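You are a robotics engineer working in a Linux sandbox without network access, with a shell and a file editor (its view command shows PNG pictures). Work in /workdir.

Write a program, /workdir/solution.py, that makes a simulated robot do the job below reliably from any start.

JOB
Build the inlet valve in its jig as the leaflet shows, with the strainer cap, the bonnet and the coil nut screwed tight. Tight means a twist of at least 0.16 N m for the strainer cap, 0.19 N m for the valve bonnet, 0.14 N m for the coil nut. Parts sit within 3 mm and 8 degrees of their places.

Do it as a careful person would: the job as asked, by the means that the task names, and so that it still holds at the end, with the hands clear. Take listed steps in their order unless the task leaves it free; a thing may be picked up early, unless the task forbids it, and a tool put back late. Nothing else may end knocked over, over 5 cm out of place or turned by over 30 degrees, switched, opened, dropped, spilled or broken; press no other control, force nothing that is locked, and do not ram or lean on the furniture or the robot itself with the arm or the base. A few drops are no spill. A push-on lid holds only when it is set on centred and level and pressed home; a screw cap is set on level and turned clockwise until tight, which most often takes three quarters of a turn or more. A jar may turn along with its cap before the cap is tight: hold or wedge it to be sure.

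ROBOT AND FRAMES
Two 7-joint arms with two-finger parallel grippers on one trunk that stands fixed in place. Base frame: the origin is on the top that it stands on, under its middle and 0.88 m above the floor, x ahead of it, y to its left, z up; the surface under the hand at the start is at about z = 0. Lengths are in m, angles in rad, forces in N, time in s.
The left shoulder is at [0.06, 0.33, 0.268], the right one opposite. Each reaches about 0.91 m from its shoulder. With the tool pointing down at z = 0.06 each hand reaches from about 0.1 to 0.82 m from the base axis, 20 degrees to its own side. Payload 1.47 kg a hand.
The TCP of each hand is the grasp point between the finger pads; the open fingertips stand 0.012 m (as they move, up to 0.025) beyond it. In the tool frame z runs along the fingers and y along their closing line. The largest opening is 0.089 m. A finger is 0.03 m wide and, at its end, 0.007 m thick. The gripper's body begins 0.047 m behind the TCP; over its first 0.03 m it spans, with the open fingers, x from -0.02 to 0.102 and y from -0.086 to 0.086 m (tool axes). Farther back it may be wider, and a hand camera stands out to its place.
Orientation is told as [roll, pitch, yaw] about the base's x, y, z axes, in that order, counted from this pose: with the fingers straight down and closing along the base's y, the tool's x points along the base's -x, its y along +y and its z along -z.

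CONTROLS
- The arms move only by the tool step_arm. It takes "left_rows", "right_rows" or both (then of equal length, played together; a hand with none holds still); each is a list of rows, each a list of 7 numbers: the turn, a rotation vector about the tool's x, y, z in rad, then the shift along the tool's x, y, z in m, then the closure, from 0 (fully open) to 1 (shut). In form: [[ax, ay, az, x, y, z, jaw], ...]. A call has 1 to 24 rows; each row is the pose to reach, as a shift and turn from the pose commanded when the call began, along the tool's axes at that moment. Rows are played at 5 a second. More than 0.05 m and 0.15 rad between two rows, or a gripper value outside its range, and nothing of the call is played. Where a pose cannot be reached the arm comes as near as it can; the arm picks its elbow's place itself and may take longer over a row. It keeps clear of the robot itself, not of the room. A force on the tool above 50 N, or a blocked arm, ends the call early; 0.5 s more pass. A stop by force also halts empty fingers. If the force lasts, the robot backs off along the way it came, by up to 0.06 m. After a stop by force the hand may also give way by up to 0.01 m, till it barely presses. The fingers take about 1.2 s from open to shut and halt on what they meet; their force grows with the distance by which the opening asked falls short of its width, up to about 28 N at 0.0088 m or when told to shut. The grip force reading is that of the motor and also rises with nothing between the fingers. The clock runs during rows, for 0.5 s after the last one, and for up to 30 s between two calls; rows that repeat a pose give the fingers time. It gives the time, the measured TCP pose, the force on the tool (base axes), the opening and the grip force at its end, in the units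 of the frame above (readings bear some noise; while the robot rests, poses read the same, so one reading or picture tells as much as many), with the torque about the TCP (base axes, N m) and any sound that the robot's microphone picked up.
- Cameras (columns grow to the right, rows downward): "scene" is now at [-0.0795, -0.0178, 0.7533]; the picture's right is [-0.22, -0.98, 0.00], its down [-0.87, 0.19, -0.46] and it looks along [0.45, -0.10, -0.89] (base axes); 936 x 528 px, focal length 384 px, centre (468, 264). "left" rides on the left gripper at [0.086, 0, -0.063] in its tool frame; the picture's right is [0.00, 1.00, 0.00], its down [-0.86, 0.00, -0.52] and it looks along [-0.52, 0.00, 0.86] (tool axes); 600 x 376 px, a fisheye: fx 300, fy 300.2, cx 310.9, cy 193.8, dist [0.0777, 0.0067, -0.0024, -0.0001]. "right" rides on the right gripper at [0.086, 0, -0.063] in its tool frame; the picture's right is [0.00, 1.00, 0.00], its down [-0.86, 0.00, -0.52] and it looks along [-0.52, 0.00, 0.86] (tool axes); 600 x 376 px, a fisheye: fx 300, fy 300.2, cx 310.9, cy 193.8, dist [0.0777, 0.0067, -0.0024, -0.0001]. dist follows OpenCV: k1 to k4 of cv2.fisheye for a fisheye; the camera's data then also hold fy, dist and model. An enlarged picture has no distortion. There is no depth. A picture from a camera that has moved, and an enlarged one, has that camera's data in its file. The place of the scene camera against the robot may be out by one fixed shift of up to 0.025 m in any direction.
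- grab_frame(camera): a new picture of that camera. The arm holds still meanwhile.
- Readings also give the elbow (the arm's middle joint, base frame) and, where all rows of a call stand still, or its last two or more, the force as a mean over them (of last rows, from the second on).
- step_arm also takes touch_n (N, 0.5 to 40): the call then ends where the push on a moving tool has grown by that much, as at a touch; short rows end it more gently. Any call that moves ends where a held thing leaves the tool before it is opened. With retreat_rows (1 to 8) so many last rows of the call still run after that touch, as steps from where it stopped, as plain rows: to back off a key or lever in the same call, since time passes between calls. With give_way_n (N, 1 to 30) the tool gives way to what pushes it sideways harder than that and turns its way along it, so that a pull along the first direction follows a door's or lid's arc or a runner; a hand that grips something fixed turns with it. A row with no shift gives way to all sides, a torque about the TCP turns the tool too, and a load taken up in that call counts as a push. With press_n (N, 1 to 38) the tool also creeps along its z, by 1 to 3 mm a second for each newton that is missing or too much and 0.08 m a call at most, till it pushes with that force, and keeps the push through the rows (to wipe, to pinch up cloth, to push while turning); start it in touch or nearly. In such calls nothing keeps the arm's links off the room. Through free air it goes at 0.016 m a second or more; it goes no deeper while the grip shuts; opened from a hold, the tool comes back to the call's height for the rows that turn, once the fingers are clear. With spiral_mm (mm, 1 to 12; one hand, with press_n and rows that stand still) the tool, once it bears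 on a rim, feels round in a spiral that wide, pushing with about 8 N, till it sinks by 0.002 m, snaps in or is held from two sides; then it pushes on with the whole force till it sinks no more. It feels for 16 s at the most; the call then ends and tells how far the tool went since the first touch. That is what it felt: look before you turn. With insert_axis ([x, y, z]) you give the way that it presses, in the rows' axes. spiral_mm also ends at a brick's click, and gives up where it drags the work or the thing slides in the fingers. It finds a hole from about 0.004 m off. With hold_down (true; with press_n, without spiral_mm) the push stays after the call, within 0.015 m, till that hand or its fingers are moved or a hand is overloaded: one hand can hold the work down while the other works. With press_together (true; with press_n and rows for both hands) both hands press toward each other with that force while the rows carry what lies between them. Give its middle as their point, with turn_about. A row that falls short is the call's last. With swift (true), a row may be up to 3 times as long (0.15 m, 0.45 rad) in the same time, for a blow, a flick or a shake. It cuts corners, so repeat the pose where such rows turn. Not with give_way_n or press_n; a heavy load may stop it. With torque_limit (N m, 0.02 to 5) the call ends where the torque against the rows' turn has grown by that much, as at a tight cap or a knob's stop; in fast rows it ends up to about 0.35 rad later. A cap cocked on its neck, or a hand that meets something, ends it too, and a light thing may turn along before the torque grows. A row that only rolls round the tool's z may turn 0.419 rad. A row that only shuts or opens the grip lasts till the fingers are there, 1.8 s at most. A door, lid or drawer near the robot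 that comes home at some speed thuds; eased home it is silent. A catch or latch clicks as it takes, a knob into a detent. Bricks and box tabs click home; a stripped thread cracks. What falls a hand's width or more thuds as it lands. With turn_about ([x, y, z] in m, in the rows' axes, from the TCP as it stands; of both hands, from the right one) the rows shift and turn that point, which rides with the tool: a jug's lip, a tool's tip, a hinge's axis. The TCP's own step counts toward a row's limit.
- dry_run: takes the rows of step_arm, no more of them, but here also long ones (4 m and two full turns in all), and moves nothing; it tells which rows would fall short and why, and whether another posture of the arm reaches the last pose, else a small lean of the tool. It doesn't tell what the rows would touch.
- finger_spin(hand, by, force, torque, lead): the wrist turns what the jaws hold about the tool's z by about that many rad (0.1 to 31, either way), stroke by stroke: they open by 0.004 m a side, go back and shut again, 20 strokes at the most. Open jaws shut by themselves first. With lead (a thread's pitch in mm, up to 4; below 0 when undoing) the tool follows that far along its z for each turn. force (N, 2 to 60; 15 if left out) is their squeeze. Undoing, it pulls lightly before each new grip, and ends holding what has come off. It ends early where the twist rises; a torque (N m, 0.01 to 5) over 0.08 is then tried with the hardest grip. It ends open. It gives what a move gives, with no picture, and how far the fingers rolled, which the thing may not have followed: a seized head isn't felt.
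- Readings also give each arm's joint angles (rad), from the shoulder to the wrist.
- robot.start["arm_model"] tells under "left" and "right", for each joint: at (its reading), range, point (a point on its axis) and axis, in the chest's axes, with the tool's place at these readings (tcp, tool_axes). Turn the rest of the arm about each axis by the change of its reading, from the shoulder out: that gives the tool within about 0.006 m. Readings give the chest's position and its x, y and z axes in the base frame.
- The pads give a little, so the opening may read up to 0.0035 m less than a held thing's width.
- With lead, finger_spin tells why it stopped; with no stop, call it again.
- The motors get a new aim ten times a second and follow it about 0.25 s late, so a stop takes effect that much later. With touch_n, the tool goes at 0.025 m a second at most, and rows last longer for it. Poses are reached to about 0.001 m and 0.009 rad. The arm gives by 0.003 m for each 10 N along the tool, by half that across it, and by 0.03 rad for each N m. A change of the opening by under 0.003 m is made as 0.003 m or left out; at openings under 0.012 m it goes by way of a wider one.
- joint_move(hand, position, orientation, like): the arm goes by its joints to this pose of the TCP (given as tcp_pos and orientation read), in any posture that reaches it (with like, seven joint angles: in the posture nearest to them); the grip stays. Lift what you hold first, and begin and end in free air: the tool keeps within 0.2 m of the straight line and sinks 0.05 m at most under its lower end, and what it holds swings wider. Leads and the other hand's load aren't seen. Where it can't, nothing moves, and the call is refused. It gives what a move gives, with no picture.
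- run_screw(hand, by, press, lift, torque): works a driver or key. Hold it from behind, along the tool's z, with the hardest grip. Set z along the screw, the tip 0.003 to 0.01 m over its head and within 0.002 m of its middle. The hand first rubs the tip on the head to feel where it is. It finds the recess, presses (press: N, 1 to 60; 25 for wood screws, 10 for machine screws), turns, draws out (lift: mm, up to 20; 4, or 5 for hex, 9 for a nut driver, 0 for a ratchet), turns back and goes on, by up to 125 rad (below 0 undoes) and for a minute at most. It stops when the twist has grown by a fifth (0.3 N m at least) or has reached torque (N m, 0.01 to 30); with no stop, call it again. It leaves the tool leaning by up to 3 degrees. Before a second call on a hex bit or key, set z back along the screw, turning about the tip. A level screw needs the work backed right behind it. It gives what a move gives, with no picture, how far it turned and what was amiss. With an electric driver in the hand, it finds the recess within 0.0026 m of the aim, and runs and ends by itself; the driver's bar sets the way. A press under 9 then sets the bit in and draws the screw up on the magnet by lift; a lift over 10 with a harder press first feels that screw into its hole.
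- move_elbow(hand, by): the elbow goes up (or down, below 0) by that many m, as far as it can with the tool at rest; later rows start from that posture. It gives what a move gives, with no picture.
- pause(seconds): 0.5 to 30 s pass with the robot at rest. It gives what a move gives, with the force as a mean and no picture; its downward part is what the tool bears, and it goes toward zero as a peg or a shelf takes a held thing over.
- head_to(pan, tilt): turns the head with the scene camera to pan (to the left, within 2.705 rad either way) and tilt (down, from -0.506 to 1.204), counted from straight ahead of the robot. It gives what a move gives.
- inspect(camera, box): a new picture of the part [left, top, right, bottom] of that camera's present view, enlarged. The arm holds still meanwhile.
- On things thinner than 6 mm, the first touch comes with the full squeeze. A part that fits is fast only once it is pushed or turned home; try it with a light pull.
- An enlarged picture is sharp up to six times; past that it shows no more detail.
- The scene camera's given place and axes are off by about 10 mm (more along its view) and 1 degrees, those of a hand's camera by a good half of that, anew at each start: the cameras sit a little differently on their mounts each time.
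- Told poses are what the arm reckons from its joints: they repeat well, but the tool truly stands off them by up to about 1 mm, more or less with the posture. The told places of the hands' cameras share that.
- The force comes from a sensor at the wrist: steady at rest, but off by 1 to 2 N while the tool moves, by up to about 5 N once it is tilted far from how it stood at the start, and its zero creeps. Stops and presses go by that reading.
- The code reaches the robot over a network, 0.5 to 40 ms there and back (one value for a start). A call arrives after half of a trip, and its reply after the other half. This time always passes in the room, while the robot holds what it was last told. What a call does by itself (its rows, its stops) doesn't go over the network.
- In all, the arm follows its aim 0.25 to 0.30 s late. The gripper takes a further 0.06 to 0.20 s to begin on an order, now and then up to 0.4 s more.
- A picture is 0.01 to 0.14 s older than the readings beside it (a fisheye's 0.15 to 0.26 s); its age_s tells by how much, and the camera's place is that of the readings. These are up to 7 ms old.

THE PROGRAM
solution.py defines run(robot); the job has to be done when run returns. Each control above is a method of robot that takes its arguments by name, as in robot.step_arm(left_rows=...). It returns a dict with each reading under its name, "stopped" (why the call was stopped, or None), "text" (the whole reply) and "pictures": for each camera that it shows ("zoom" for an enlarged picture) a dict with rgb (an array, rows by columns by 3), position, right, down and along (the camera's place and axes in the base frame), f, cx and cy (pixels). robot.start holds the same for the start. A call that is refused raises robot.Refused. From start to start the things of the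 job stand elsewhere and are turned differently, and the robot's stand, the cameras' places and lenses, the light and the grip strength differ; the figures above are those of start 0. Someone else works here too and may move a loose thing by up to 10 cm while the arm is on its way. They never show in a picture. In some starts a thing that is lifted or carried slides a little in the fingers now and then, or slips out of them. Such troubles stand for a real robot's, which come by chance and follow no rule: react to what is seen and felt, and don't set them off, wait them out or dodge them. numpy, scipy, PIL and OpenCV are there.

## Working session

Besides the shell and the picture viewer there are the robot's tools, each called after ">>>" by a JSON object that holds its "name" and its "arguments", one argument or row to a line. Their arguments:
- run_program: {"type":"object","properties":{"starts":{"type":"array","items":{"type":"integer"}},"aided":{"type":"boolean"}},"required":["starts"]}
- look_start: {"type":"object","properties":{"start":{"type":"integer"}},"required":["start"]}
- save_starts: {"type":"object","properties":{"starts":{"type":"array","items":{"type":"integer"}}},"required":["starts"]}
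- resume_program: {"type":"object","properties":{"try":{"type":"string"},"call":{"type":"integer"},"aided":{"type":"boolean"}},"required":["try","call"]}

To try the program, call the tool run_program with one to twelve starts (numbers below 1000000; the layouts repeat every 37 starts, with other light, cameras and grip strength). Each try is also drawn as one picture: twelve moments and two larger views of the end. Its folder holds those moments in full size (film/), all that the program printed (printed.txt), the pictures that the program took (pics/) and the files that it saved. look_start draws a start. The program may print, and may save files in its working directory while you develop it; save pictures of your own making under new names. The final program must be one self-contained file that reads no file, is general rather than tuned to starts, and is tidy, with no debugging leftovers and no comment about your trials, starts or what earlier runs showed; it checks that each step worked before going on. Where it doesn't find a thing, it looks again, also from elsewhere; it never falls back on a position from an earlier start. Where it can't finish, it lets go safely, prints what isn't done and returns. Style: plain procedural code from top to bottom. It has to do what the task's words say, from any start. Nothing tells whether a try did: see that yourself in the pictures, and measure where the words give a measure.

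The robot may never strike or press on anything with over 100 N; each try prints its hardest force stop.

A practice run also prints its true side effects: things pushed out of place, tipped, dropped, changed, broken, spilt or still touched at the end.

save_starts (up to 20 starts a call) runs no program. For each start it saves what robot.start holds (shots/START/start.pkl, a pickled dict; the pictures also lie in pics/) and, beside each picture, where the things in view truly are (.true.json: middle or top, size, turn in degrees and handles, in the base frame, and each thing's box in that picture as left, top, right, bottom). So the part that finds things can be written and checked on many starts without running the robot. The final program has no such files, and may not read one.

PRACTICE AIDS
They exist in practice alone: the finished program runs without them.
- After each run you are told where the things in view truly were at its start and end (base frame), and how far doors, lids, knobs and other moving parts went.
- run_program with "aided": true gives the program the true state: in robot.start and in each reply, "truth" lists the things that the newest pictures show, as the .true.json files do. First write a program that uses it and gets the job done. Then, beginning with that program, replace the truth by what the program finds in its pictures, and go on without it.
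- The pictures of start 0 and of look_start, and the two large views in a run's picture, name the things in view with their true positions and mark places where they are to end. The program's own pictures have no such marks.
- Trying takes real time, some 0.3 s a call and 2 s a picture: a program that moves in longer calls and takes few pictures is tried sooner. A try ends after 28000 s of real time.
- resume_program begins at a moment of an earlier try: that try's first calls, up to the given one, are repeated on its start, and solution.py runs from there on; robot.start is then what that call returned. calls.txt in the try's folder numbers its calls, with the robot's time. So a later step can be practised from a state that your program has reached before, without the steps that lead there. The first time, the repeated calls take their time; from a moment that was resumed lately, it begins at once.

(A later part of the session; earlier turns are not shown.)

```bash
cd /workdir; cat src/10_head.py src/20_parts.py
```

```text
"""Builds the inlet valve in its jig, part by part, in the order of the leaflet.

All parts are bodies of revolution. They are found and measured by fitting their outlines to
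pictures of the hand cameras, stood upright on the kit board where they lie or lean, taken from
above and put into their seats by feel. Poses are 4 x 4 matrices, lengths are in metres.
"""
from types import SimpleNamespace

import cv2
import numpy as np
from scipy.optimize import least_squares
from scipy.spatial.transform import Rotation

MM = 0.001
DEG = np.pi / 180
UP = np.array([0.0, 0.0, 1.0])
HANDS = ("right", "left")

cell = SimpleNamespace()  # what is known of the robot and the bench; filled in by run()


class Trouble(Exception):
    """A step didn't work; the text says what was seen or felt."""


# ---------------------------------------------------------------- frames

def turn(vector):
    """Rotation matrices of rotation vectors."""
    vector = np.asarray(vector, float)
    return Rotation.from_rotvec(vector.reshape(-1, 3)).as_matrix().reshape(vector.shape + (3,))


def turn_vector(axes):
    """Rotation vectors of rotation matrices."""
    return Rotation.from_matrix(axes.reshape(-1, 3, 3)).as_rotvec().reshape(axes.shape[:-1])


def frame(place=(0, 0, 0), axes=np.eye(3)):
    """Poses from places and axes."""
    place = np.asarray(place, float)
    pose = np.zeros(np.broadcast_shapes(place.shape[:-1], axes.shape[:-2]) + (4, 4))
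    pose[..., :3, :3], pose[..., :3, 3], pose[..., 3, 3] = axes, place, 1
    return pose


def spin(angle):
    """Poses turned about z."""
    return frame(axes=turn(np.multiply.outer(angle, UP)))


def nudge(step):
    """The pose of a shift (first three numbers) and a rotation vector (last three)."""
    return frame(step[..., :3], turn(step[..., 3:6]))


def inverse(pose):
    return np.linalg.inv(pose)


def carry(pose, points):
    """Points (n x 3) as they lie once their frame is at each of the poses."""
    return points @ np.swapaxes(pose[..., :3, :3], -1, -2) + pose[..., None, :3, 3]


def raised(pose, height):
    return frame(height * UP) @ pose


def length(vector):
    return np.linalg.norm(vector, axis=-1)


def unit(vector):
    return vector / (length(vector)[..., None] + 1e-12)


def along(place, axis):
    """The pose at a place whose z runs along an axis, by the least turn from upright."""
    axis = unit(np.asarray(axis, float))
    hinge = unit(np.cross(UP, axis) + [1e-9, 0, 0])
    return frame(place, turn(hinge * np.arccos(np.clip(axis[..., 2:], -1, 1))))


def tilt(pose):
    """The angle between a pose's z and the vertical."""
    return np.arccos(np.clip(pose[..., 2, 2], -1, 1))


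def between(start, end, shares):
    """Poses on the straight way from one pose to another."""
    step = inverse(start) @ end
    return start @ nudge(np.multiply.outer(shares, np.r_[step[:3, 3], turn_vector(step[:3, :3])]))



# ---------------------------------------------------------------- parts

# Colour of each finish and its spread, as logarithms of red/green, blue/green and brightness
# against the wood of the kit board.
FINISHES = {
    "brass": ((0.06, -0.40, -0.20), (0.12, 0.14, 0.80)),
    "steel": ((-0.10, 0.17, -0.10), (0.10, 0.18, 0.90)),
    "white": ((-0.13, 0.22, 0.30), (0.07, 0.10, 0.35)),
    "black": ((-0.14, 0.26, -1.15), (0.08, 0.14, 0.40)),
    "red": ((0.48, 0.15, -0.80), (0.14, 0.12, 0.50)),
    "blue": ((-0.50, 0.68, -0.45), (0.15, 0.15, 0.50)),
}


def polar(radius, angle, height):
    return np.stack(np.broadcast_arrays(radius * np.cos(angle), radius * np.sin(angle), height), -1)


def revolved(section, grips=(), rests=(), marks=(), ribs=(), spacing=2.0):
    """A body of revolution as sample points about its middle, from measures in mm above its foot.

    section: the corners of its half cross-section, anticlockwise: radius, height and, where it
    changes, the finish from there on. grips: radius and heights of the stretches that may be
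    gripped. rests: tilts in degrees at which it rests other than upright. marks: straight edges that
    tell how it is turned. ribs: radius and height of further circular edges.
    """
    corners = np.array([corner[:2] for corner in section], float)
    half = corners[:, 1].max() / 2
    corners[:, 1] -= half
    size = np.hypot(corners[:, 0].max(), half)
    edges, flanks, skin = [], [], []
    for radius, height in np.r_[corners, np.reshape(ribs, (-1, 2)) - [0, half]]:
        angles = np.linspace(0, 2 * np.pi, int(2 * np.pi * radius / spacing), endpoint=False)
        edges += zip(polar(radius, angles, height), polar(1, angles + np.pi / 2, 0))
    plain = len(edges)
    for start, end in np.reshape(marks, (-1, 2, 3)) - half * UP:
        edges += [(start + share * (end - start), unit(end - start)) for share in np.linspace(0.1, 0.9, 5)]
    for corner, start, end in zip(section, corners, np.roll(corners, -1, 0)):
        if len(corner) > 2:
            finish = list(FINISHES).index(corner[2])
        width, normal = length(end - start), unit(end - start)[::-1] * [1, -1]
        count = round(width / spacing) if abs(normal[0]) > 0.2 and start[0] + end[0] else 0
        flanks += [(*(start + (end - start) * (step + 0.5) / count), *normal) for step in range(count)]
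        count = int(np.pi * (start[0] + end[0]) * width / (2 * spacing) ** 2)
        skin += [(*(start + (end - start) * (step + 0.5) / count), *normal, 2.4 * step, finish)
                 for step in range(count)]
    inside = np.zeros((1600, 600), np.uint8)
    cv2.fillPoly(inside, [np.int32(corners * 10 + [0, 800])], 1)
    return SimpleNamespace(
        corners=corners * MM, half=half * MM, radius=corners[:, 0].max() * MM, spacing=spacing * MM,
        inside=cv2.erode(inside, np.ones((5, 5))), edges=np.array(edges) * [[MM], [1]],
        flanks=np.array(flanks) * [MM, MM, 1, 1], skin=np.array(skin) * [MM, MM, 1, 1, 1, 1],
        grips=(np.reshape(grips, (-1, 3)) - [0, half, half]) * MM, rests=np.array(rests) * DEG, marks=len(edges) - plain,
        size=size * MM, pixel=size * MM / (28 if len(ribs) else 15))


def sheet(*corners, patches=()):
    """A flat thing as points on the straight edges between its corners, and on patches of a finish."""
    edges = [(np.add(start, share * np.subtract(end, start)), unit(np.subtract(end, start)))
             for start, end in zip(corners, corners[1:])
             for share in np.arange(0.005, 1, 0.01 / length(np.subtract(end, start)))]
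    skin = [(np.hypot(x, y), z, 0, 1, np.arctan2(y, x), list(FINISHES).index(finish)) for x, y, z, finish in patches]
    return SimpleNamespace(edges=np.array(edges), flanks=np.zeros((0, 4)), skin=np.reshape(skin, (-1, 6)),
                           radius=0, half=0, spacing=1, inside=np.zeros((1, 1)))


BOARD = sheet((0.14, 0.24, 0), (-0.14, 0.24, 0), (-0.14, -0.24, 0), (0.14, -0.24, 0), (0.14, 0.24, 0))
LEAFLET = sheet((0.02, 0.21, 0.055), (0, 0.21, 0), (0, -0.21, 0), (0.02, -0.21, 0.055),
                patches=[(x, y, z, finish) for y in np.linspace(-0.2, 0.2, 21)
                         for x, z, finish in ((0.003, 0.008, "white"), (-0.012, 0, "black"))])

TERMINAL_EDGES = [((x, y * side, 23.2), (to_x, to_y * side, 23.2)) for side in (-1, 1)
                  for x, y, to_x, to_y in ((21.5, 3, 29, 3), (29, 3, 29, 9), (20, 9, 29, 9))]
LABEL_EDGES = [polar(21.2, np.array(angles) * DEG, np.array(heights)) for angles, heights in
               [((start, start + 20), (height, height)) for start in range(130, 230, 20) for height in (7, 27.3)]
               + [((angle, angle), (7, 27.3)) for angle in (130, 230)]]

PARTS = {
    "mesh strainer": revolved(
        [(0, 0, "white"), (6.65, 0), (7.6, 1), (7.6, 4), (7.1, 4, "steel"), (7.1, 32, "white"), (7.6, 32),
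         (7.6, 35), (6.65, 36), (0, 36)],
        grips=[(7.6, 0, 36)], rests=[90], spacing=1.5),
    "strainer cap": revolved(
        [(11.8, 0, "brass"), (15.8, 0), (15.8, 22.7), (14.4, 24), (0, 24), (0, 21), (11.8, 21)],
        grips=[(16, 0, 24)], rests=[90, 180]),
    "valve diaphragm": revolved(
        [(0, 0, "red"), (15, 0), (16, 1), (16, 3.6), (15.6, 4), (9.2, 4, "white"), (9.2, 19.6), (8.8, 20),
         (7.8, 20), (6.8, 19), (6.8, 4, "red"), (0, 4)],
        grips=[(9.2, 4, 20), (16, 0, 4)], rests=[113, 180]),
    "valve plunger": revolved(
        [(0, 0, "steel"), (5.5, 0), (6.5, 1), (6.5, 33.5), (6, 34), (3.5, 34), (3.5, 41), (2.5, 42), (0, 42)],
        grips=[(6.5, 0, 34), (3.5, 34, 42)], rests=[90], spacing=1.2),
    "plunger spring": revolved(
        [(4.6, 0, "steel"), (5.9, 0), (5.9, 16), (4.6, 16)],
        grips=[(6, 0, 16)], rests=[90], ribs=[(5.9, height) for height in np.arange(1.6, 15, 1.6)], spacing=1.2),
    "valve bonnet": revolved(
        [(21, 0, "brass"), (24.7, 0), (24.7, 21.1), (24, 22), (9, 22, "steel"), (9, 56.8), (8, 57.8), (4, 57.8),
         (4, 69), (3, 71), (0, 71), (0, 55, "black"), (7, 55), (7, 20, "brass"), (9, 18), (20.3, 18), (20.3, 0.7)],
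        grips=[(25, 0, 22), (9, 22, 58), (4, 58, 71)], rests=[113], spacing=2.5),
    "solenoid coil": revolved(
        [(10, 0, "black"), (19.6, 0), (21, 1.4), (21, 34.6), (19.6, 36), (10, 36), (9.6, 35.5), (9.6, 0.5)],
        grips=[(21, 0, 36)], rests=[90, 180], marks=TERMINAL_EDGES + LABEL_EDGES, spacing=2.5),
    "coil nut": revolved(
        [(4.3, 0, "blue"), (8, 0), (8, 4), (13.8, 4), (13.8, 13.2), (13.1, 14), (4.3, 14)],
        grips=[(14, 4, 14), (8, 0, 4)], rests=[90, 180], spacing=1.5),
    "large port": revolved(
        [(0, 23, "brass"), (0, 0), (24, 0), (24, 27.4), (23.4, 28), (20, 28), (20, 34.4), (19.4, 35), (17.7, 35),
         (16.8, 33.8), (16.8, 23)],
        grips=[(24, 0, 28), (20, 28, 35)]),
    "small port": revolved(
        [(0, 10, "brass"), (0, 0), (15, 0), (15, 27.4), (14.4, 28), (11.2, 28), (11.2, 34.4), (10.6, 35),
         (9.2, 35), (8.4, 34), (8.4, 10)],
        grips=[(15, 0, 28), (11.2, 28, 35)], spacing=1.5),
}


def unhidden(part, points, eyes):
    """Which points of a part aren't hidden by the part itself; all in its own axes."""
    reach = np.arange(0.8 * MM, 2 * max(part.radius, part.half), 0.7 * part.spacing, dtype=np.float32)
    x, y, z = np.moveaxis(np.float32(points)[..., None] + np.float32(unit(eyes - points))[..., None] * reach, -2, 0)
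    rows, columns = np.int32(z * 1e4 + 800), np.int32(np.hypot(x, y) * 1e4)
    return ~part.inside[rows.clip(0, 1599), columns.clip(0, 599)].any(-1)


def unscreened(points, view):
    """Which points aren't hidden behind the board's edge, or behind the parts that screen a view."""
    eye = view.pose[:3, 3]
    sunk = (BOARD_TOP - points[..., 2:]).clip(0)
    clear = (sunk[..., 0] < 2 * MM) | (ground(points + (eye - points) * sunk / (eye - points)[..., 2:]) == 0)
    for part, pose in view.screens:
        clear &= unhidden(part, carry(inverse(pose), points), carry(inverse(pose), eye[None]))
    return clear


def outline(part, poses, view):
    """Points on the edges of a part as seen in a view: points, directions and which are in sight."""
    eyes = carry(inverse(poses), view.pose[None, :3, 3])
    radius, height, out, up = np.tile(part.flanks, (2, 1)).T
    cosine = (radius - (eyes[..., 2] - height) * up / out) / (length(eyes[..., :2]) + 1e-9)
    angle = np.arctan2(eyes[..., 1], eyes[..., 0])
    angle = angle + np.arccos(cosine.clip(-1, 1)) * np.repeat([1, -1], len(part.flanks))
    fixed = np.broadcast_to(part.edges, poses.shape[:-2] + part.edges.shape)
    points = np.concatenate([polar(radius, angle, height), fixed[..., 0, :]], -2)
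    ways = np.concatenate([polar(-up, angle, out), fixed[..., 1, :]], -2)
    seen = unhidden(part, points, eyes)
    seen[..., :len(radius)] &= np.abs(cosine) < 1
    points = carry(poses, points)
    return points, ways @ np.swapaxes(poses[..., :3, :3], -1, -2), seen & (not part.half or unscreened(points, view))


def surface(part, poses, view):
    """Points on the faces of a part, and how squarely each is seen in a view."""
    eyes = carry(inverse(poses), view.pose[None, :3, 3])
    radius, height, out, up, angle, _ = part.skin.T
    points = polar(radius, angle, height)
    facing = (polar(out, angle, up) * unit(eyes - points)).sum(-1).clip(0) * unhidden(part, points, eyes)
    points = carry(poses, points)
    return points, facing * (not part.half or unscreened(points, view))
```

```bash
cd /workdir; cat src/30_room.py src/40_arm.py
```

```text
# ---------------------------------------------------------------- solids and clearance

BOARD_HALF = np.array([0.14, 0.24])
BOARD_TOP = 0.012

# Fixed things, as spans of x, y and z from the middle of the kit board.
FIXTURES = [
    (-0.140, 0.140, -0.240, 0.240, -0.050, 0.012),  # kit board
    (-1.000, 1.000, -1.500, 1.500, -0.050, 0.000),  # bench
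    (-0.067, -0.003, -0.086, 0.088, 0.000, 0.031),  # jig
    (-0.050, -0.020, -0.077, 0.079, 0.000, 0.039),  # pipe of the valve body
    (-0.112, 0.160, 0.283, 0.640, 0.050, 0.110),  # carton
    (-0.112, 0.300, 0.390, 0.640, 0.000, 0.060),  # frame under the carton
    (0.021, 0.082, -0.450, -0.285, 0.193, 0.530),  # control box
    (0.002, 0.030, -0.430, -0.303, 0.222, 0.385),  # its knobs
    (0.030, 0.100, -0.395, -0.325, 0.000, 0.200),  # its post
    (-0.062, 0.450, -0.312, -0.290, 0.030, 0.056),  # water pipe
    (0.015, 0.045, -0.315, -0.285, 0.000, 0.062),  # its clamp
    (-0.075, -0.025, -0.480, -0.300, 0.000, 0.072),  # water valve
    (-0.135, -0.050, -0.367, -0.343, 0.055, 0.076),  # its lever
    (-0.045, 0.450, -0.900, -0.465, 0.000, 0.700),  # humidifier
    (-0.092, -0.040, -0.535, -0.500, 0.190, 0.370),  # its handle
]

# Balls on the forearm, from the wrist: share of the way to the elbow, shifts along the axes of the
# forearm, the elbow and the wrist, and radius.
FOREARM = np.array([
    (0, 0, 0, 0.03, 0.05), (0, 0, 0, -0.01, 0.05), (0, 0, 0, -0.05, 0.05), (0, -0.05, 0, -0.048, 0.05),
    (0, -0.10, 0, -0.032, 0.052), (0, -0.14, 0, -0.005, 0.054), (0, -0.19, 0, 0, 0.054), (0, -0.25, 0, 0, 0.058),
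    (0, -0.26, -0.055, 0, 0.058), (1, 0, -0.05, 0, 0.07), (1, 0, 0.02, 0, 0.07)])

HOLDERS = [(-0.060, 0.190, 0.012, 0.022), (0.081, 0.041, 0.012, 0.022), (0.082, -0.029, 0.004, 0.022)]


def block(pose, half, rounded=False):
    """A box, or a cylinder along z, as one row: inverse pose, half sizes, kind."""
    return np.r_[inverse(pose)[:3].ravel(), half, rounded]


def span_block(pose, span):
    low, high = np.array(span[::2]), np.array(span[1::2])
    return block(pose @ frame((low + high) / 2), (high - low) / 2)


def rod(start, end, radius):
    start, end = np.asarray(start, float), np.asarray(end, float)
    return block(along((start + end) / 2, end - start), [radius, radius, length(end - start) / 2], True)


def gaps(balls, solids):
    """The least distance from each set of balls (... x n x 4) to each solid."""
    solids = np.asarray(solids, np.float32)
    to_solid = solids[:, :12].reshape(-1, 4)
    points = balls[..., :3].astype(np.float32)
    local = np.abs(points @ to_solid[:, :3].T + to_solid[:, 3])
    x, y, z = local[..., 0::3], local[..., 1::3], local[..., 2::3] - solids[:, 14]
    rounded = solids[:, 15] > 0
    x, y = np.where(rounded, np.hypot(x, y), x) - solids[:, 12], np.where(rounded, -1, y - solids[:, 13])
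    outside = np.sqrt(np.maximum(x, 0) ** 2 + np.maximum(y, 0) ** 2 + np.maximum(z, 0) ** 2)
    inside = np.minimum(np.maximum(np.maximum(x, y), z), 0)
    return (outside + inside - balls[..., 3:]).min(-2)


def carry_balls(pose, balls):
    points = carry(pose, balls[:, :3])
    return np.concatenate([points, np.broadcast_to(balls[:, 3:], points.shape[:-1] + (1,))], -1)


def fingertip(opening):
    """How far the fingertips stand beyond the TCP."""
    return np.sqrt(0.055 ** 2 - (opening / 2 - 0.0089) ** 2) - 0.0296


def finger_balls(opening):
    """Points on the two fingers, in tool axes."""
    layers = [(back, out) for back in (0, 3, 7, 11, 15, 20, 25, 30, 35, 41) for out in (0, 7 if back < 11 else 14)]
    return np.array([(x * MM, side * (opening / 2 + out * MM), fingertip(opening) - back * MM, 0)
                     for side in (-1, 1) for back, out in layers
                     for x in np.linspace(-15, 15, 9 if back == 0 else 3)])


def hand_balls(opening):
    """Balls that cover the hand behind its fingers, with room to spare, in tool axes."""
    y, z = opening / 2 / MM, fingertip(opening) / MM
    knuckles = [(x, side * (y + out), z - back, 13) for side in (-1, 1) for x in (-6, 6)
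                for out, back in ((10, 46), (23, 59), (37, 72), (24, 90))]
    body = [(x, y, -58, 15) for x in (-14, 0, 14) for y in (-40, -20, 0, 20, 40)]
    body += [(0, y, z, 36) for y in (-24, 0, 24) for z in (-90, -122)]
    body += [(-45, y, z, 17) for y in (-7, 7) for z in (-95, -112)]
    camera = [(92, 0, -72, 26), (70, 0, -95, 16), (50, 0, -112, 16)]
    wrist = [(0, 0, -160, 54), (0, 0, -190, 48), (0, 0, -225, 48), (0, 0, -255, 50)]
    return np.array(knuckles + body + camera + wrist) * MM


def link_balls(points, axes):
    """Balls that cover the wrist joint, forearm and elbow, from the joints' points and axes."""
    axes = axes * axes[..., :1, 2:]  # one arm is the mirror image of the other
    basis = np.stack([points[..., 3, :] - points[..., 5, :], axes[..., 4, :], axes[..., 3, :], axes[..., 5, :]], -2)
    centres = points[..., 5:6, :] + FOREARM[:, :4] @ basis
    return np.concatenate([centres, np.broadcast_to(FOREARM[:, 4:], centres.shape[:-1] + (1,))], -1)


def part_solids(name, pose):
    solids = [block(pose @ frame((low + high) / 2 * UP), [radius, radius, (high - low) / 2], True)
              for radius, low, high in PARTS[name].grips]
    return solids + [span_block(pose, np.array([19, 29, -9, 9, 4, 6]) * MM)] * bool(PARTS[name].marks)


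def part_balls(part):
    """Points on the edges and faces of a part."""
    points = np.r_[part.edges[::5, 0], polar(part.skin[::4, 0], part.skin[::4, 4], part.skin[::4, 1])]
    return np.c_[points, np.zeros(len(points))]


def column_solids(hand):
    """The column that an arm stands on, and its shoulder."""
    shoulder = np.add(cell.robot.start["arm_model"][hand]["point"][0], cell.robot.start["chest position"])
    return [rod(shoulder * [1, 1, 0], shoulder, 0.064), rod(shoulder - 0.07 * UP, shoulder + 0.06 * UP, 0.10)]


def robot_solids(hand):
    """The mast and the other arm."""
    other = other_hand(hand)
    pose, points, _ = chain(other, joints(other))
    return column_solids(other) + [
        rod((0, 0, 0), (0, 0, 0.8), 0.05), rod(points[0], points[2], 0.09), rod(points[2], points[5], 0.12),
        rod(points[5], points[6], 0.09), span_block(pose, (-0.06, 0.11, -0.09, 0.09, -0.3, 0.025))]


def room_solids():
    """The fixed things around the board, and the leaflet; for what isn't found yet, the space it may be in."""
    if cell.board is None:
        return [span_block(frame(), (0.1, 1.0, -1.0, 0.7, 0, 0.24))]
    solids = [span_block(cell.board, span) for span in FIXTURES]
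    solids += [rod(*carry(cell.board, np.array([[x, y, 0], [x, y, top]])), radius)
               for x, y, radius, top in HOLDERS]
    if cell.leaflet is None:
        return solids + [span_block(cell.board, (0.15, 0.6, -0.4, 0.4, 0, 0.27))]
    lean = frame(axes=turn([0, 20 * DEG, 0]))
    return solids + [span_block(cell.leaflet @ lean, (0, 0.05, -0.22, 0.22, 0, 0.29))]


def obstacles(hand, skip=()):
    """All that a hand has to keep clear of, less the named parts."""
    solids = room_solids() + robot_solids(hand)
    for name, pose in cell.poses.items():
        if name not in skip:
            solids += part_solids(name, pose)
    return np.array(solids)



def airspace(hand):
    """The obstacles for moves through free air, with the layer in which loose parts may lie unseen."""
    return np.vstack([obstacles(hand), span_block(frame(), (-1, 1, -1.5, 1.5, 0, 0.058))])

# ---------------------------------------------------------------- arms

TOOL_DOWN = np.diag([-1.0, 1.0, -1.0])
WIDEST = 0.0888
COMPASS = np.arange(16) * 22.5 * DEG
PARKING = {"left": (0.33, 0.36, 0.40), "right": (0.40, -0.27, 0.57)}


def other_hand(hand):
    return HANDS[1 - HANDS.index(hand)]


def order(control, **arguments):
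    """Calls a control of the robot and keeps its readings."""
    reply = getattr(cell.robot, control)(**arguments)
    if "left_tcp_pos" in reply:
        cell.reading = reply
    return reply


def tool(hand):
    """The measured pose of a hand."""
    axes = Rotation.from_euler("xyz", cell.reading[hand + "_orientation"]).as_matrix()
    return frame(cell.reading[hand + "_tcp_pos"], axes @ TOOL_DOWN)


def joints(hand):
    return np.array(cell.reading[hand + "_joint angles"])


def opening(hand):
    return cell.reading[hand + "_grip_width"]


def pointing_down(place, yaw, pitch=0.0):
    """Tool poses with the fingers down; pitch leans them towards the camera's side."""
    lean = turn(np.multiply.outer(pitch, [0, 1, 0]))
    return frame(place, spin(yaw)[..., :3, :3] @ TOOL_DOWN @ lean)


def chain(hand, angles):
    """The tool pose and the joints' points and axes for sets of joint angles."""
    model = cell.robot.start["arm_model"][hand]
    pose = frame(np.broadcast_to(cell.robot.start["chest position"], angles.shape[:-1] + (3,)))
    axes, points = unit(np.array(model["axis"])), np.array(model["point"])
    turns = turn((angles - model["at"])[..., None] * axes)
    steps = frame(points - (turns @ points[..., None])[..., 0], turns)
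    poses = []
    for joint in range(7):
        poses.append(pose)
        pose = pose @ steps[..., joint, :, :]
    poses = np.stack(poses, -3)
    return (pose @ frame(model["tcp"], np.array(model["tool_axes"]).T),
            (poses[..., :3, :3] @ points[..., None])[..., 0] + poses[..., :3, 3],
            (poses[..., :3, :3] @ axes[..., None])[..., 0])


def solve(hand, poses, angles):
    """Joint angles near the given ones that reach the poses, and which of them do."""
    low, high = np.array(cell.robot.start["arm_model"][hand]["range"]).T
    angles = np.array(np.broadcast_to(angles, poses.shape[:-2] + (7,)))
    swivel = angles[..., 2:3].copy()
    for _ in range(25):
        pose, points, axes = chain(hand, angles)
        twist = turn_vector(poses[..., :3, :3] @ np.swapaxes(pose[..., :3, :3], -1, -2))
        error = np.concatenate([poses[..., :3, 3] - pose[..., :3, 3], 0.3 * twist,
                                0.01 * (swivel - angles[..., 2:3])], -1)
        slopes = np.concatenate([np.cross(axes, pose[..., None, :3, 3] - points), 0.3 * axes,
                                 np.broadcast_to(0.01 * np.eye(7)[:, 2:3], axes.shape[:-1] + (1,))], -1)
        normal = slopes @ np.swapaxes(slopes, -1, -2) + 2e-5 * np.eye(7)
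        step = np.linalg.solve(normal, slopes @ error[..., None])[..., 0]
        largest = np.abs(step).max(-1, keepdims=True)
        angles = np.clip(angles + step / np.maximum(1, largest / 0.4), low + 0.08, high - 0.08)
        if largest.max() < 1e-3:
            break
    return angles, (length(error[..., :6]) < 1 * MM) & (angles[..., 3] > 0.65)


def postures(hand, poses):
    """Elbow-up joint angles for tool poses, and which of them reach."""
    model = cell.robot.start["arm_model"][hand]
    sense = np.sign(model["axis"][0][2])
    wrist = poses[..., :3, 3] - 0.25 * poses[..., :3, 2] - model["point"][0]
    heading = np.arctan2(wrist[..., 1], wrist[..., 0])
    angles = np.zeros(heading.shape + (7,)) + [0, -0.2, 0, 2.2, 0, 1.0, 0]
    angles[..., 0] = sense * heading
    pose, _, axes = chain(hand, angles)
    level = along(UP, -poses[..., :3, 2])[..., :3, :3] @ pose[..., :3, 0:1]
    sine = (np.cross(level[..., 0], poses[..., :3, 0]) * poses[..., :3, 2]).sum(-1)
    roll = np.arctan2(sine, (level[..., 0] * poses[..., :3, 0]).sum(-1))
    angles[..., 6] = roll * np.sign((axes[..., 6, :] * pose[..., :3, 2]).sum(-1))
    return solve(hand, poses, angles)


def arm_gaps(hand, angles, solids, balls):
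    """Distances to each solid from an arm whose hand is covered by the given balls."""
    pose, points, axes = chain(hand, angles)
    balls = carry_balls(pose, balls)
    return np.concatenate([gaps(np.concatenate([balls, link_balls(points, axes)], -2), solids),
                           gaps(balls, column_solids(hand))], -1)


def moving_balls(hand):
    """Balls that cover a hand as it is now, and what it holds, for moves through free air."""
    fingers = finger_balls(opening(hand))[::4] + [0, 0, 0, 6 * MM]
    balls = [fingers, hand_balls(opening(hand))]
    if cell.held and cell.held.hand == hand:
        balls.append(carry_balls(cell.held.pose, part_balls(PARTS[cell.held.name])) + [0, 0, 0, 4 * MM])
    return np.vstack(balls)


def route(hand, goal, solids):
    """Postures to pass on a clear way to a goal posture, or None."""
    start, balls = joints(hand), moving_balls(hand)
    low, high = np.array(cell.robot.start["arm_model"][hand]["range"]).T
    least = np.minimum(arm_gaps(hand, np.array([start, goal]), solids, balls).min(0), 15 * MM)
    least = np.minimum(least - 1 * MM, 0.7 * least)

    def clear(one, two):
        count = int((np.abs(two - one) * [1, 1, 1, 1, 0.7, 0.7, 0.3]).sum() / 0.04) + 2
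        way = np.linspace(one, two, count)
        return all((arm_gaps(hand, part, solids, balls) > least).all()
                   for part in (way[count // 2::count], way[::5], way))

    if clear(start, goal):
        return [goal]
    chance = np.random.default_rng(0)
    ahead, behind = [[start]], [[goal]]
    for attempt in range(400):
        spread = (0.15 + attempt / 250) * np.array([0.6, 1, 0.5, 1, 0.5, 0.8, 1.5])
        via = start + chance.uniform() * (goal - start) + chance.normal(0, spread)
        via = np.clip(via, low + 0.1, high - 0.1)
        pose = chain(hand, via)[0]
        if pose[2, 2] > -0.2 or (arm_gaps(hand, via, solids, balls) < 20 * MM).any():
            continue
        found = []
        for ways in (ahead, behind):
            nearest = sorted(ways[1:], key=lambda way: length(way[-1] - via))
            way = next((way for way in ways[:1] + nearest[:2] if clear(way[-1], via)), None)
            if way:
                ways.append(way + [via])
            found.append(way)
        if all(found):
            return found[0][1:] + [via] + found[1][::-1]
    return None


def travel(hand, pose, angles):
    """Moves an arm by its joints, round the obstacles, to a pose in a posture; tells whether it got there."""
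    way = route(hand, angles, airspace(hand))
    for via in way or []:
        start = joints(hand)
        count = int(np.abs(via - start)[:6].max() / 0.8) + 1
        for step in np.linspace(start, via, count + 1)[1:]:
            aim = pose if np.allclose(step, angles) else chain(hand, step)[0]
            try:
                reply = order("joint_move", hand=hand, position=aim[:3, 3].tolist(), like=step.tolist(),
                              orientation=Rotation.from_matrix(aim[:3, :3] @ TOOL_DOWN).as_euler("xyz").tolist())
            except cell.robot.Refused:
                return False
            cell.aim[hand] = aim
            if reply["stopped"]:
                cell.aim[hand] = tool(hand)
                raise Trouble(reply["stopped"])
    return way is not None


def go_to_best(hand, poses, costs):
    """Takes a hand to the cheapest of the poses that it has room at; tells whether there was one."""
    angles, reached = postures(hand, poses)
    room = arm_gaps(hand, angles, airspace(hand), moving_balls(hand)).min(-1)
    costs = costs + 0.03 * length(angles - joints(hand)) + 10 * (0.025 - room).clip(0)
    for best in [index for index in costs.argsort() if reached[index] and room[index] > 6 * MM][:4]:
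        if travel(hand, poses[best], angles[best]):
            return True
    return False


def park(hand):
    """Takes a hand up and out of the other one's way."""
    poses = pointing_down(PARKING[hand], COMPASS, 0.3)
    if length(tool(hand)[:3, 3] - PARKING[hand]) > 0.01 and not go_to_best(hand, poses, 0):
        raise Trouble(f"the {hand} arm can't get out of the way")


def take_turn(hand):
    """Makes this the hand that works; the other one waits aside."""
    park(other_hand(hand))
    cell.hand = hand


def play(hand, poses, **options):
    """Plays poses as rows of one call; gives the reason if it was stopped."""
    steps = inverse(cell.aim[hand]) @ poses
    rows = np.c_[turn_vector(steps[:, :3, :3]), steps[:, :3, 3], np.full(len(steps), cell.closure[hand])]
    reply = order("step_arm", **{hand + "_rows": rows.tolist()}, **options)
    cell.aim[hand] = poses[-1]
    if reply["stopped"] or "press_n" in options or length(tool(hand)[:3, 3] - poses[-1, :3, 3]) > 3 * MM:
        cell.aim[hand] = tool(hand)
    return reply["stopped"]


def glide(hand, goal, pace=0.025, **options):
    """Moves a hand straight to a pose by so many metres a row; gives the reason if it was stopped."""
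    step = inverse(cell.aim[hand]) @ goal
    count = int(max(length(step[:3, 3]) / pace, length(turn_vector(step[:3, :3])) / 0.13)) + 1
    way = between(cell.aim[hand], goal, np.r_[np.arange(1, count + 1) / count, 1])
    for first in range(0, len(way), 24):
        stopped = play(hand, way[first:first + 24], **options)
        if stopped:
            return stopped
    return None


def set_fingers(hand, width):
    """Drives the fingers to an opening and waits for them."""
    cell.closure[hand] = float(np.clip(1 - width / 0.089, 0, 1))
    play(hand, np.array([cell.aim[hand]] * 3))
```

```bash
cd /workdir; cat src/50_sight.py src/52_fit.py src/55_bench.py
```

```text
# ---------------------------------------------------------------- pictures

CAMERA = frame([0.086, 0, -0.063], turn([0, -0.5411, 0]) @ turn(90 * DEG * UP))  # in tool axes


def fisheye_pixels(lens, points):
    """Pixels of points, given in the axes of a hand camera."""
    off_axis = length(points[..., :2]) + 1e-9
    angle = np.arctan2(off_axis, points[..., 2])
    bent = angle * np.polyval(np.r_[lens["dist"][::-1], 1], angle ** 2)
    return points[..., :2] * (bent / off_axis)[..., None] * [lens["f"], lens["fy"]] + [lens["cx"], lens["cy"]]


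def photograph(hand, target, radius):
    """An enlarged picture of the ball around a place, from a hand at rest."""
    lens = cell.robot.start["pictures"][hand]
    local = carry(inverse(tool(hand) @ cell.mount[hand]), target[None])[0]
    half = np.clip(lens["f"] * radius / length(local), 40, 180)
    middle = fisheye_pixels(lens, local).clip(half, np.array(lens["rgb"].shape[1::-1]) - 1 - half)
    box = np.r_[middle - half, middle + half].round().astype(int).tolist()
    picture = order("inspect", camera=hand, box=box)["pictures"]["zoom"]
    return SimpleNamespace(hand=hand, tool=tool(hand), rgb=picture["rgb"], focal=picture["f"],
                           centre=np.array([picture["cx"], picture["cy"]]), target=target, range=length(local),
                           views={}, screens=[])


def look_at(hand, target, radius, distance, side=UP, seen_from=()):
    """A picture of a place from as near the given side as there is room, unlike the views already had."""
    yaws, pitches = (grid.ravel() for grid in np.meshgrid(COMPASS, [-0.3, 0, 0.27, 0.54, 0.8]))
    poses = pointing_down((0, 0, 0), yaws, pitches)
    cameras = poses @ cell.mount[hand]
    sides = -cameras[:, :3, 2]
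    poses = frame(target + distance * sides - cameras[:, :3, 3]) @ poses
    costs = length(sides - unit(side)) + 0.3 * (pitches > 0.6)
    for earlier in seen_from:
        costs = costs + 3 * (0.7 - length(sides - unit(earlier - target))).clip(0)
    line = np.pad(target + sides[:, None] * np.geomspace(0.008, distance, 25)[:, None], ((0, 0), (0, 0), (0, 1)))
    solids = obstacles(hand)
    beside = gaps(np.r_[target, 0][None], solids)
    hidden = ((beside.clip(max=0.01) - gaps(line, solids)) * (beside > 0)).max(-1).clip(0)
    if not go_to_best(hand, poses, costs + 100 * hidden):
        return None
    order("pause", seconds=0.5)
    return photograph(hand, target, radius)


def tones(rgb):
    """Logarithms of red/green, blue/green and brightness."""
    red, green, blue = np.moveaxis(np.log(np.float32(rgb) + 15), -1, 0)
    return np.stack([red - green, blue - green, green], -1)


def study(shot, pixel):
    """Maps of the edges and finishes in a picture, at so many metres a pixel."""
    side = min(round(len(shot.rgb) * shot.range / shot.focal / pixel), len(shot.rgb))
    if side not in shot.views:
        shot.views[side] = view_at(shot, side)
    view = shot.views[side]
    view.pose, view.screens = shot.tool @ cell.mount[shot.hand], shot.screens
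    return view


def view_at(shot, side):
    scale = side / len(shot.rgb)
    rgb = cv2.resize(np.float32(shot.rgb), (side, side), interpolation=cv2.INTER_AREA)
    levels = cv2.GaussianBlur(np.log(rgb + 25), (0, 0), 0.7)
    across, down = cv2.Sobel(levels, -1, 1, 0, scale=1 / 8), cv2.Sobel(levels, -1, 0, 1, scale=1 / 8)
    tensor = np.dstack([across ** 2 - down ** 2, 2 * across * down, across ** 2 + down ** 2])
    tensor = tensor.reshape(side, side, 3, 3).sum(-1)
    grain = max(6 * np.median(tensor[..., 2]), 0.03 ** 2)
    soft = cv2.GaussianBlur(tensor, (0, 0), 0.7)
    colour = tones(rgb) - cell.wood[shot.hand]
    maps = [soft[..., 0] / (soft[..., 2] + grain), soft[..., 1] / (soft[..., 2] + grain)]
    maps += [1 / (1 + ((((colour - mean) / spread) ** 2).sum(-1) / 4) ** 2) for mean, spread in FINISHES.values()]
    busy = cv2.GaussianBlur(soft[..., 2] / (soft[..., 2] + grain), (0, 0), 1.5)
    maps[2 + list(FINISHES).index("steel")] *= (2 * busy).clip(0, 1)  # plain grey is the bench
    return SimpleNamespace(focal=shot.focal * scale, centre=(shot.centre + 0.5) * scale - 0.5, tensor=tensor,
                           pixel=shot.range / shot.focal / scale, grain=grain, maps=np.float32(maps),
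                           foreign=(length(colour[..., :2]) / 0.08 - 1).clip(0, 1))


def project(view, points):
    local = (points - view.pose[:3, 3]) @ view.pose[:3, :3]
    return view.centre + view.focal * local[..., :2] / local[..., 2:]


def rays(view, pixels):
    """Directions from the camera through pixels."""
    local = np.concatenate([(pixels - view.centre) / view.focal, np.ones(pixels.shape[:-1] + (1,))], -1)
    return unit(local @ view.pose[:3, :3].T)


def in_frame(view, pixels):
    return ((pixels > 1) & (pixels < len(view.tensor) - 2)).all(-1)


def sample(image, pixels):
    flat = np.float32(pixels).reshape(-1, 2)
    padded = np.r_[flat, np.zeros((-len(flat) % 1024, 2), np.float32)].reshape(-1, 1024, 2)
    values = cv2.remap(image, padded, None, cv2.INTER_LINEAR).reshape(-1, *image.shape[2:])
    return values[:len(flat)].reshape(pixels.shape[:-1] + image.shape[2:])


def traced(view, points, ways):
    """Pixels of edge points, the normals there, and how far each piece of edge is foreshortened."""
    pixels = project(view, points)
    step = project(view, points + 0.1 * MM * ways) - pixels
    squarely = length(np.cross(ways, unit(points - view.pose[:3, 3])))
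    return pixels, unit(step)[..., ::-1] * [-1, 1], squarely


def doubled(normals):
    """Cosine and sine of twice the normals' angle, which is how the edge maps tell directions."""
    return np.stack([normals[..., 0] ** 2 - normals[..., 1] ** 2, 2 * normals[..., 0] * normals[..., 1]], -1)


def nearest_edges(view, pixels, normals, gate):
    """How far along its normal each point is from a likely edge of its direction, and how clear that is."""
    steps = np.arange(-np.ceil(gate) - 2, np.ceil(gate) + 2.1)
    tensor = sample(view.tensor, pixels[..., None, :] + steps[:, None] * normals[..., None, :])
    aligned = (tensor[..., :2] * doubled(normals)[..., None, :]).sum(-1)
    power = np.log((aligned + tensor[..., 2]).clip(1e-9))
    before, here, after = power[..., :-2], power[..., 1:-1], power[..., 2:]
    offsets = steps[1:-1] + (0.5 * (before - after) / np.minimum(before - 2 * here + after, -1e-6)).clip(-1, 1)
    clarity = (aligned / (tensor[..., 2] + view.grain))[..., 1:-1].clip(0) * ((here >= before) & (here > after))
    clarity = clarity * np.exp(-(offsets / gate) ** 2)
    best = clarity.argmax(-1)[..., None]
    return np.take_along_axis(offsets, best, -1)[..., 0], np.take_along_axis(clarity, best, -1)[..., 0]


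# ---------------------------------------------------------------- fitting outlines

COLOUR_WEIGHT = 0.4  # against edges
FIXED = 1e-6  # the leeway of what is known


def match_maps(part, poses, view, reach):
    """How well each pose matches a view when its picture is shifted by so many pixels at most."""
    points, ways, seen = outline(part, poses, view)
    pixels, normals, squarely = traced(view, points, ways)
    edges = doubled(normals) * shares(seen * squarely)[..., None]
    skin, facing = surface(part, poses, view)
    layers = np.r_[np.repeat([0, 1], points.shape[1]), 2 + part.skin[:, 5].astype(int)]
    pixels = np.concatenate([pixels, pixels, project(view, skin)], 1)
    weights = np.float32(np.c_[edges[..., 0], edges[..., 1], COLOUR_WEIGHT * shares(facing)] * in_frame(view, pixels))
    padded = np.pad(view.maps, ((0, 0), (reach, reach), (reach, reach)))
    windows = np.lib.stride_tricks.sliding_window_view(padded, (2 * reach + 1, 2 * reach + 1), (1, 2))
    return np.array([np.tensordot(weight[used], windows[layers[used], spots[used, 1], spots[used, 0]], 1)
                     for spots, weight, used in zip(pixels.round().astype(int), weights, weights != 0)])


def slide(part, poses, views, reach):
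    """Each pose slid over the bench, by so many pixels at most, to where it matches the views best."""
    steps = np.arange(-reach, reach + 1) * views[0].pixel
    shifts = np.stack(np.meshgrid(steps, steps, 0), -1).reshape(-1, 3)
    shifts = shifts[length(shifts[:, :2]) <= steps[-1]]
    middle, matches = poses[:, :3, 3].mean(0), 0
    for view in views:
        moves = (project(view, middle + shifts) - project(view, middle)).round().astype(int)
        most = np.abs(moves).max()
        matches = matches + match_maps(part, poses, view, most)[:, moves[:, 1] + most, moves[:, 0] + most]
    return frame(shifts[matches.argmax(1)]) @ poses, matches.max(1) / len(views)


def shares(weights):
    return weights / (weights.sum(-1, keepdims=True) + 1e-9)


def refine(part, poses, views, leeway, gates=(2.5, 2, 1.5, 1.5), anchors=None):
    """Poses drawn to the edges in the views; leeway is how freely they shift and turn from their anchors."""
    anchors = poses if anchors is None else anchors
    for gate in gates:
        places, axes = poses[:, :3, 3], poses[:, :3, :3]
        back = np.c_[anchors[:, :3, 3] - places, turn_vector(anchors[:, :3, :3] @ np.swapaxes(axes, 1, 2))]
        normal, pull = np.diag(1 / leeway ** 2), back / leeway ** 2
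        for view in views:
            points, ways, seen = outline(part, poses, view)
            pixels, normals, squarely = traced(view, points, ways)
            offsets, clarity = nearest_edges(view, pixels, normals, gate)
            planes = np.concatenate([view.focal * normals, ((view.centre - pixels) * normals).sum(-1)[..., None]], -1)
            planes = planes @ view.pose[:3, :3].T / ((points - view.pose[:3, 3]) @ view.pose[:3, 2:3])
            slopes = np.concatenate([planes, np.cross(points - places[:, None], planes)], -1)
            weighted = np.swapaxes(slopes * (clarity * seen * squarely * in_frame(view, pixels))[..., None], 1, 2)
            normal, pull = normal + weighted @ slopes, pull + (weighted @ offsets[..., None])[..., 0]
        step = np.linalg.solve(normal, pull[..., None])[..., 0]
        poses = frame(places + step[:, :3], turn(step[:, 3:]) @ axes)
    return poses


def likeness(part, poses, view):
    """For each pose, the share of its edges and the share of its colours that the view bears out."""
    points, ways, seen = outline(part, poses, view)
    pixels, normals, squarely = traced(view, points, ways)
    clarity = nearest_edges(view, pixels, normals, 1.5)[1]
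    skin, facing = surface(part, poses, view)
    spots = project(view, skin)
    columns, rows = np.moveaxis(spots.round().astype(int).clip(0, len(view.tensor) - 1), -1, 0)
    colours = view.maps[2 + part.skin[:, 5].astype(int), rows, columns]
    return ((clarity * shares(seen * squarely) * in_frame(view, pixels)).sum(-1),
            (colours * shares(facing) * in_frame(view, spots)).sum(-1))


def leeway(shift, swing):
    return np.r_[np.broadcast_to(shift, 3), np.broadcast_to(swing, 3)]


# ---------------------------------------------------------------- finding the bench and the cameras' mounts

VALVE = frame([-0.035, 0.006, 0.0295])  # midway between the middles of the ports, from the board's middle
CALIBRATION_VIEWS = [(31, 180, 0.3), (31, 90, 0.17), (0, 0, 0.2), (31, 0, 0.18), (48, -45, 0.26), (31, -90, 0.17)]
PORTS = {"large port": frame([0, -0.034, 0]), "small port": frame([0, 0.034, 0])}


def fit_sheet(thing, shot, place, slack):
    """The pose on the bench of the board or the leaflet, looked for around a place, and how well it fits."""
    poses = np.concatenate([frame(place + lift * UP) @ spin(np.arange(-30, 31, 2) * DEG) for lift in (-slack, 0, slack)])
    poses, matches = slide(thing, poses, [study(shot, 4 * MM)], 48)
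    poses = poses[np.argsort(-matches)[:6]]
    for pixel in (4 * MM, 2 * MM):
        view = study(shot, pixel)
        poses = refine(thing, poses, [view], leeway([0.02, 0.02, 0.7 * slack], [FIXED, FIXED, 0.1]))
    edges, colours = likeness(thing, poses, view)
    best = (edges + colours).argmax()
    return raised(poses[best], -poses[best, 2, 3]), edges[best]


def find_sheet(name, thing, place, distance, side):
    """Looks for the board or the leaflet, if need be from several places; gives its pose and the picture."""
    for aside in (0, -0.1, 0.1, -0.2, 0.2):
        target = place + [0, aside, 0]
        shot = look_at("left", target, 0.75 * distance, distance, side)
        if shot:
            pose, fit = fit_sheet(thing, shot, target, 15 * MM)
            if fit > 0.6:
                return pose, shot
    raise Trouble(f"the {name} isn't in sight")


def fit_mount(hand, shots):
    """Works out where a hand's camera sits, and where the valve is, from pictures of the empty ports."""
    def ports(guess):
        return cell.board @ VALVE @ frame(guess[6:9]) @ spin(guess[9]) @ np.array(list(PORTS.values()))

    def necks(poses):
        return carry(poses, PARTS["large port"].half * UP[None])[:, 0]

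    def misses(guess):
        for shot, view in zip(shots, views):
            view.pose = shot.tool @ CAMERA @ nudge(guess[:6])
        errors = [project(view, necks(ports(guess))) - pixels for view, pixels in zip(views, sightings)]
        return np.r_[np.ravel(errors) * pixel, 0.2 * guess[8]] / MM

    guess = np.zeros(10)
    for pixel, reaches, depths in ((1.2 * MM, (32, 8), np.arange(-24, 25, 8)), (0.6 * MM, (7, 7), [-3, 0, 3]),
                                   (0.3 * MM, (3, 3), [0]), (0.3 * MM, (2, 2), [0])):
        cell.mount[hand] = CAMERA @ nudge(guess[:6])
        views, sightings = [study(shot, pixel) for shot in shots], []
        for view in views:
            found, drift = [], np.zeros(3)
            for name, pose, reach in zip(PORTS, ports(guess), reaches):
                poses = frame(drift + np.outer(depths, view.pose[:3, 2]) * MM) @ pose
                poses, matches = slide(PARTS[name], poses, [view], reach)
                found.append(refine(PARTS[name], poses[[matches.argmax()]], [view], leeway(5 * pixel, 0.5 * DEG))[0])
                drift = found[-1][:3, 3] - pose[:3, 3]
            sightings.append(project(view, necks(np.array(found))))
        guess = least_squares(misses, guess, x_scale=MM, loss="soft_l1", f_scale=0.5 * pixel / MM).x
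    cell.mount[hand] = CAMERA @ nudge(guess[:6])
    cell.poses.update(zip(PORTS, ports(guess)))
    return misses(guess).std() * MM


def calibrate(hand):
    """Measures a hand's camera against the valve, from all round."""
    take_turn(hand)
    target = carry(cell.board @ VALVE, PARTS["large port"].half * UP[None])[0]
    for swing in (0, 45, -30):
        shots = [look_at(hand, target, 0.075, distance, polar(np.sin(lean * DEG), (heading + swing) * DEG, np.cos(lean * DEG)))
                 for lean, heading, distance in CALIBRATION_VIEWS]
        shots = [shot for shot in shots if shot]
        if len(shots) > 4:
            cell.wood[hand] = np.median([tones(shot.rgb[::8, ::8]) for shot in shots], (0, 1, 2))
            if fit_mount(hand, shots) < 0.3 * MM:
                return
        cell.mount[hand] = CAMERA
    raise Trouble(f"the {hand} camera doesn't make out the valve's ports")


def find_bench():
    """Finds the board, the leaflet and the valve, and where the hand cameras sit."""
    cell.board, overview = find_sheet("kit board", BOARD, np.array([0.3, -0.1, BOARD_TOP]), 0.55, UP)
    take_turn("left")
    cell.leaflet, behind = find_sheet("leaflet", LEAFLET, cell.board[:3, 3] + [0.21, 0, 0], 0.48, UP - [0.4, 0, 0])
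    calibrate("left")
    cell.board = fit_sheet(BOARD, overview, cell.board[:3, 3] + BOARD_TOP * UP, 1 * MM)[0]
    cell.leaflet = fit_sheet(LEAFLET, behind, cell.leaflet[:3, 3], 1 * MM)[0]
    calibrate("right")
```

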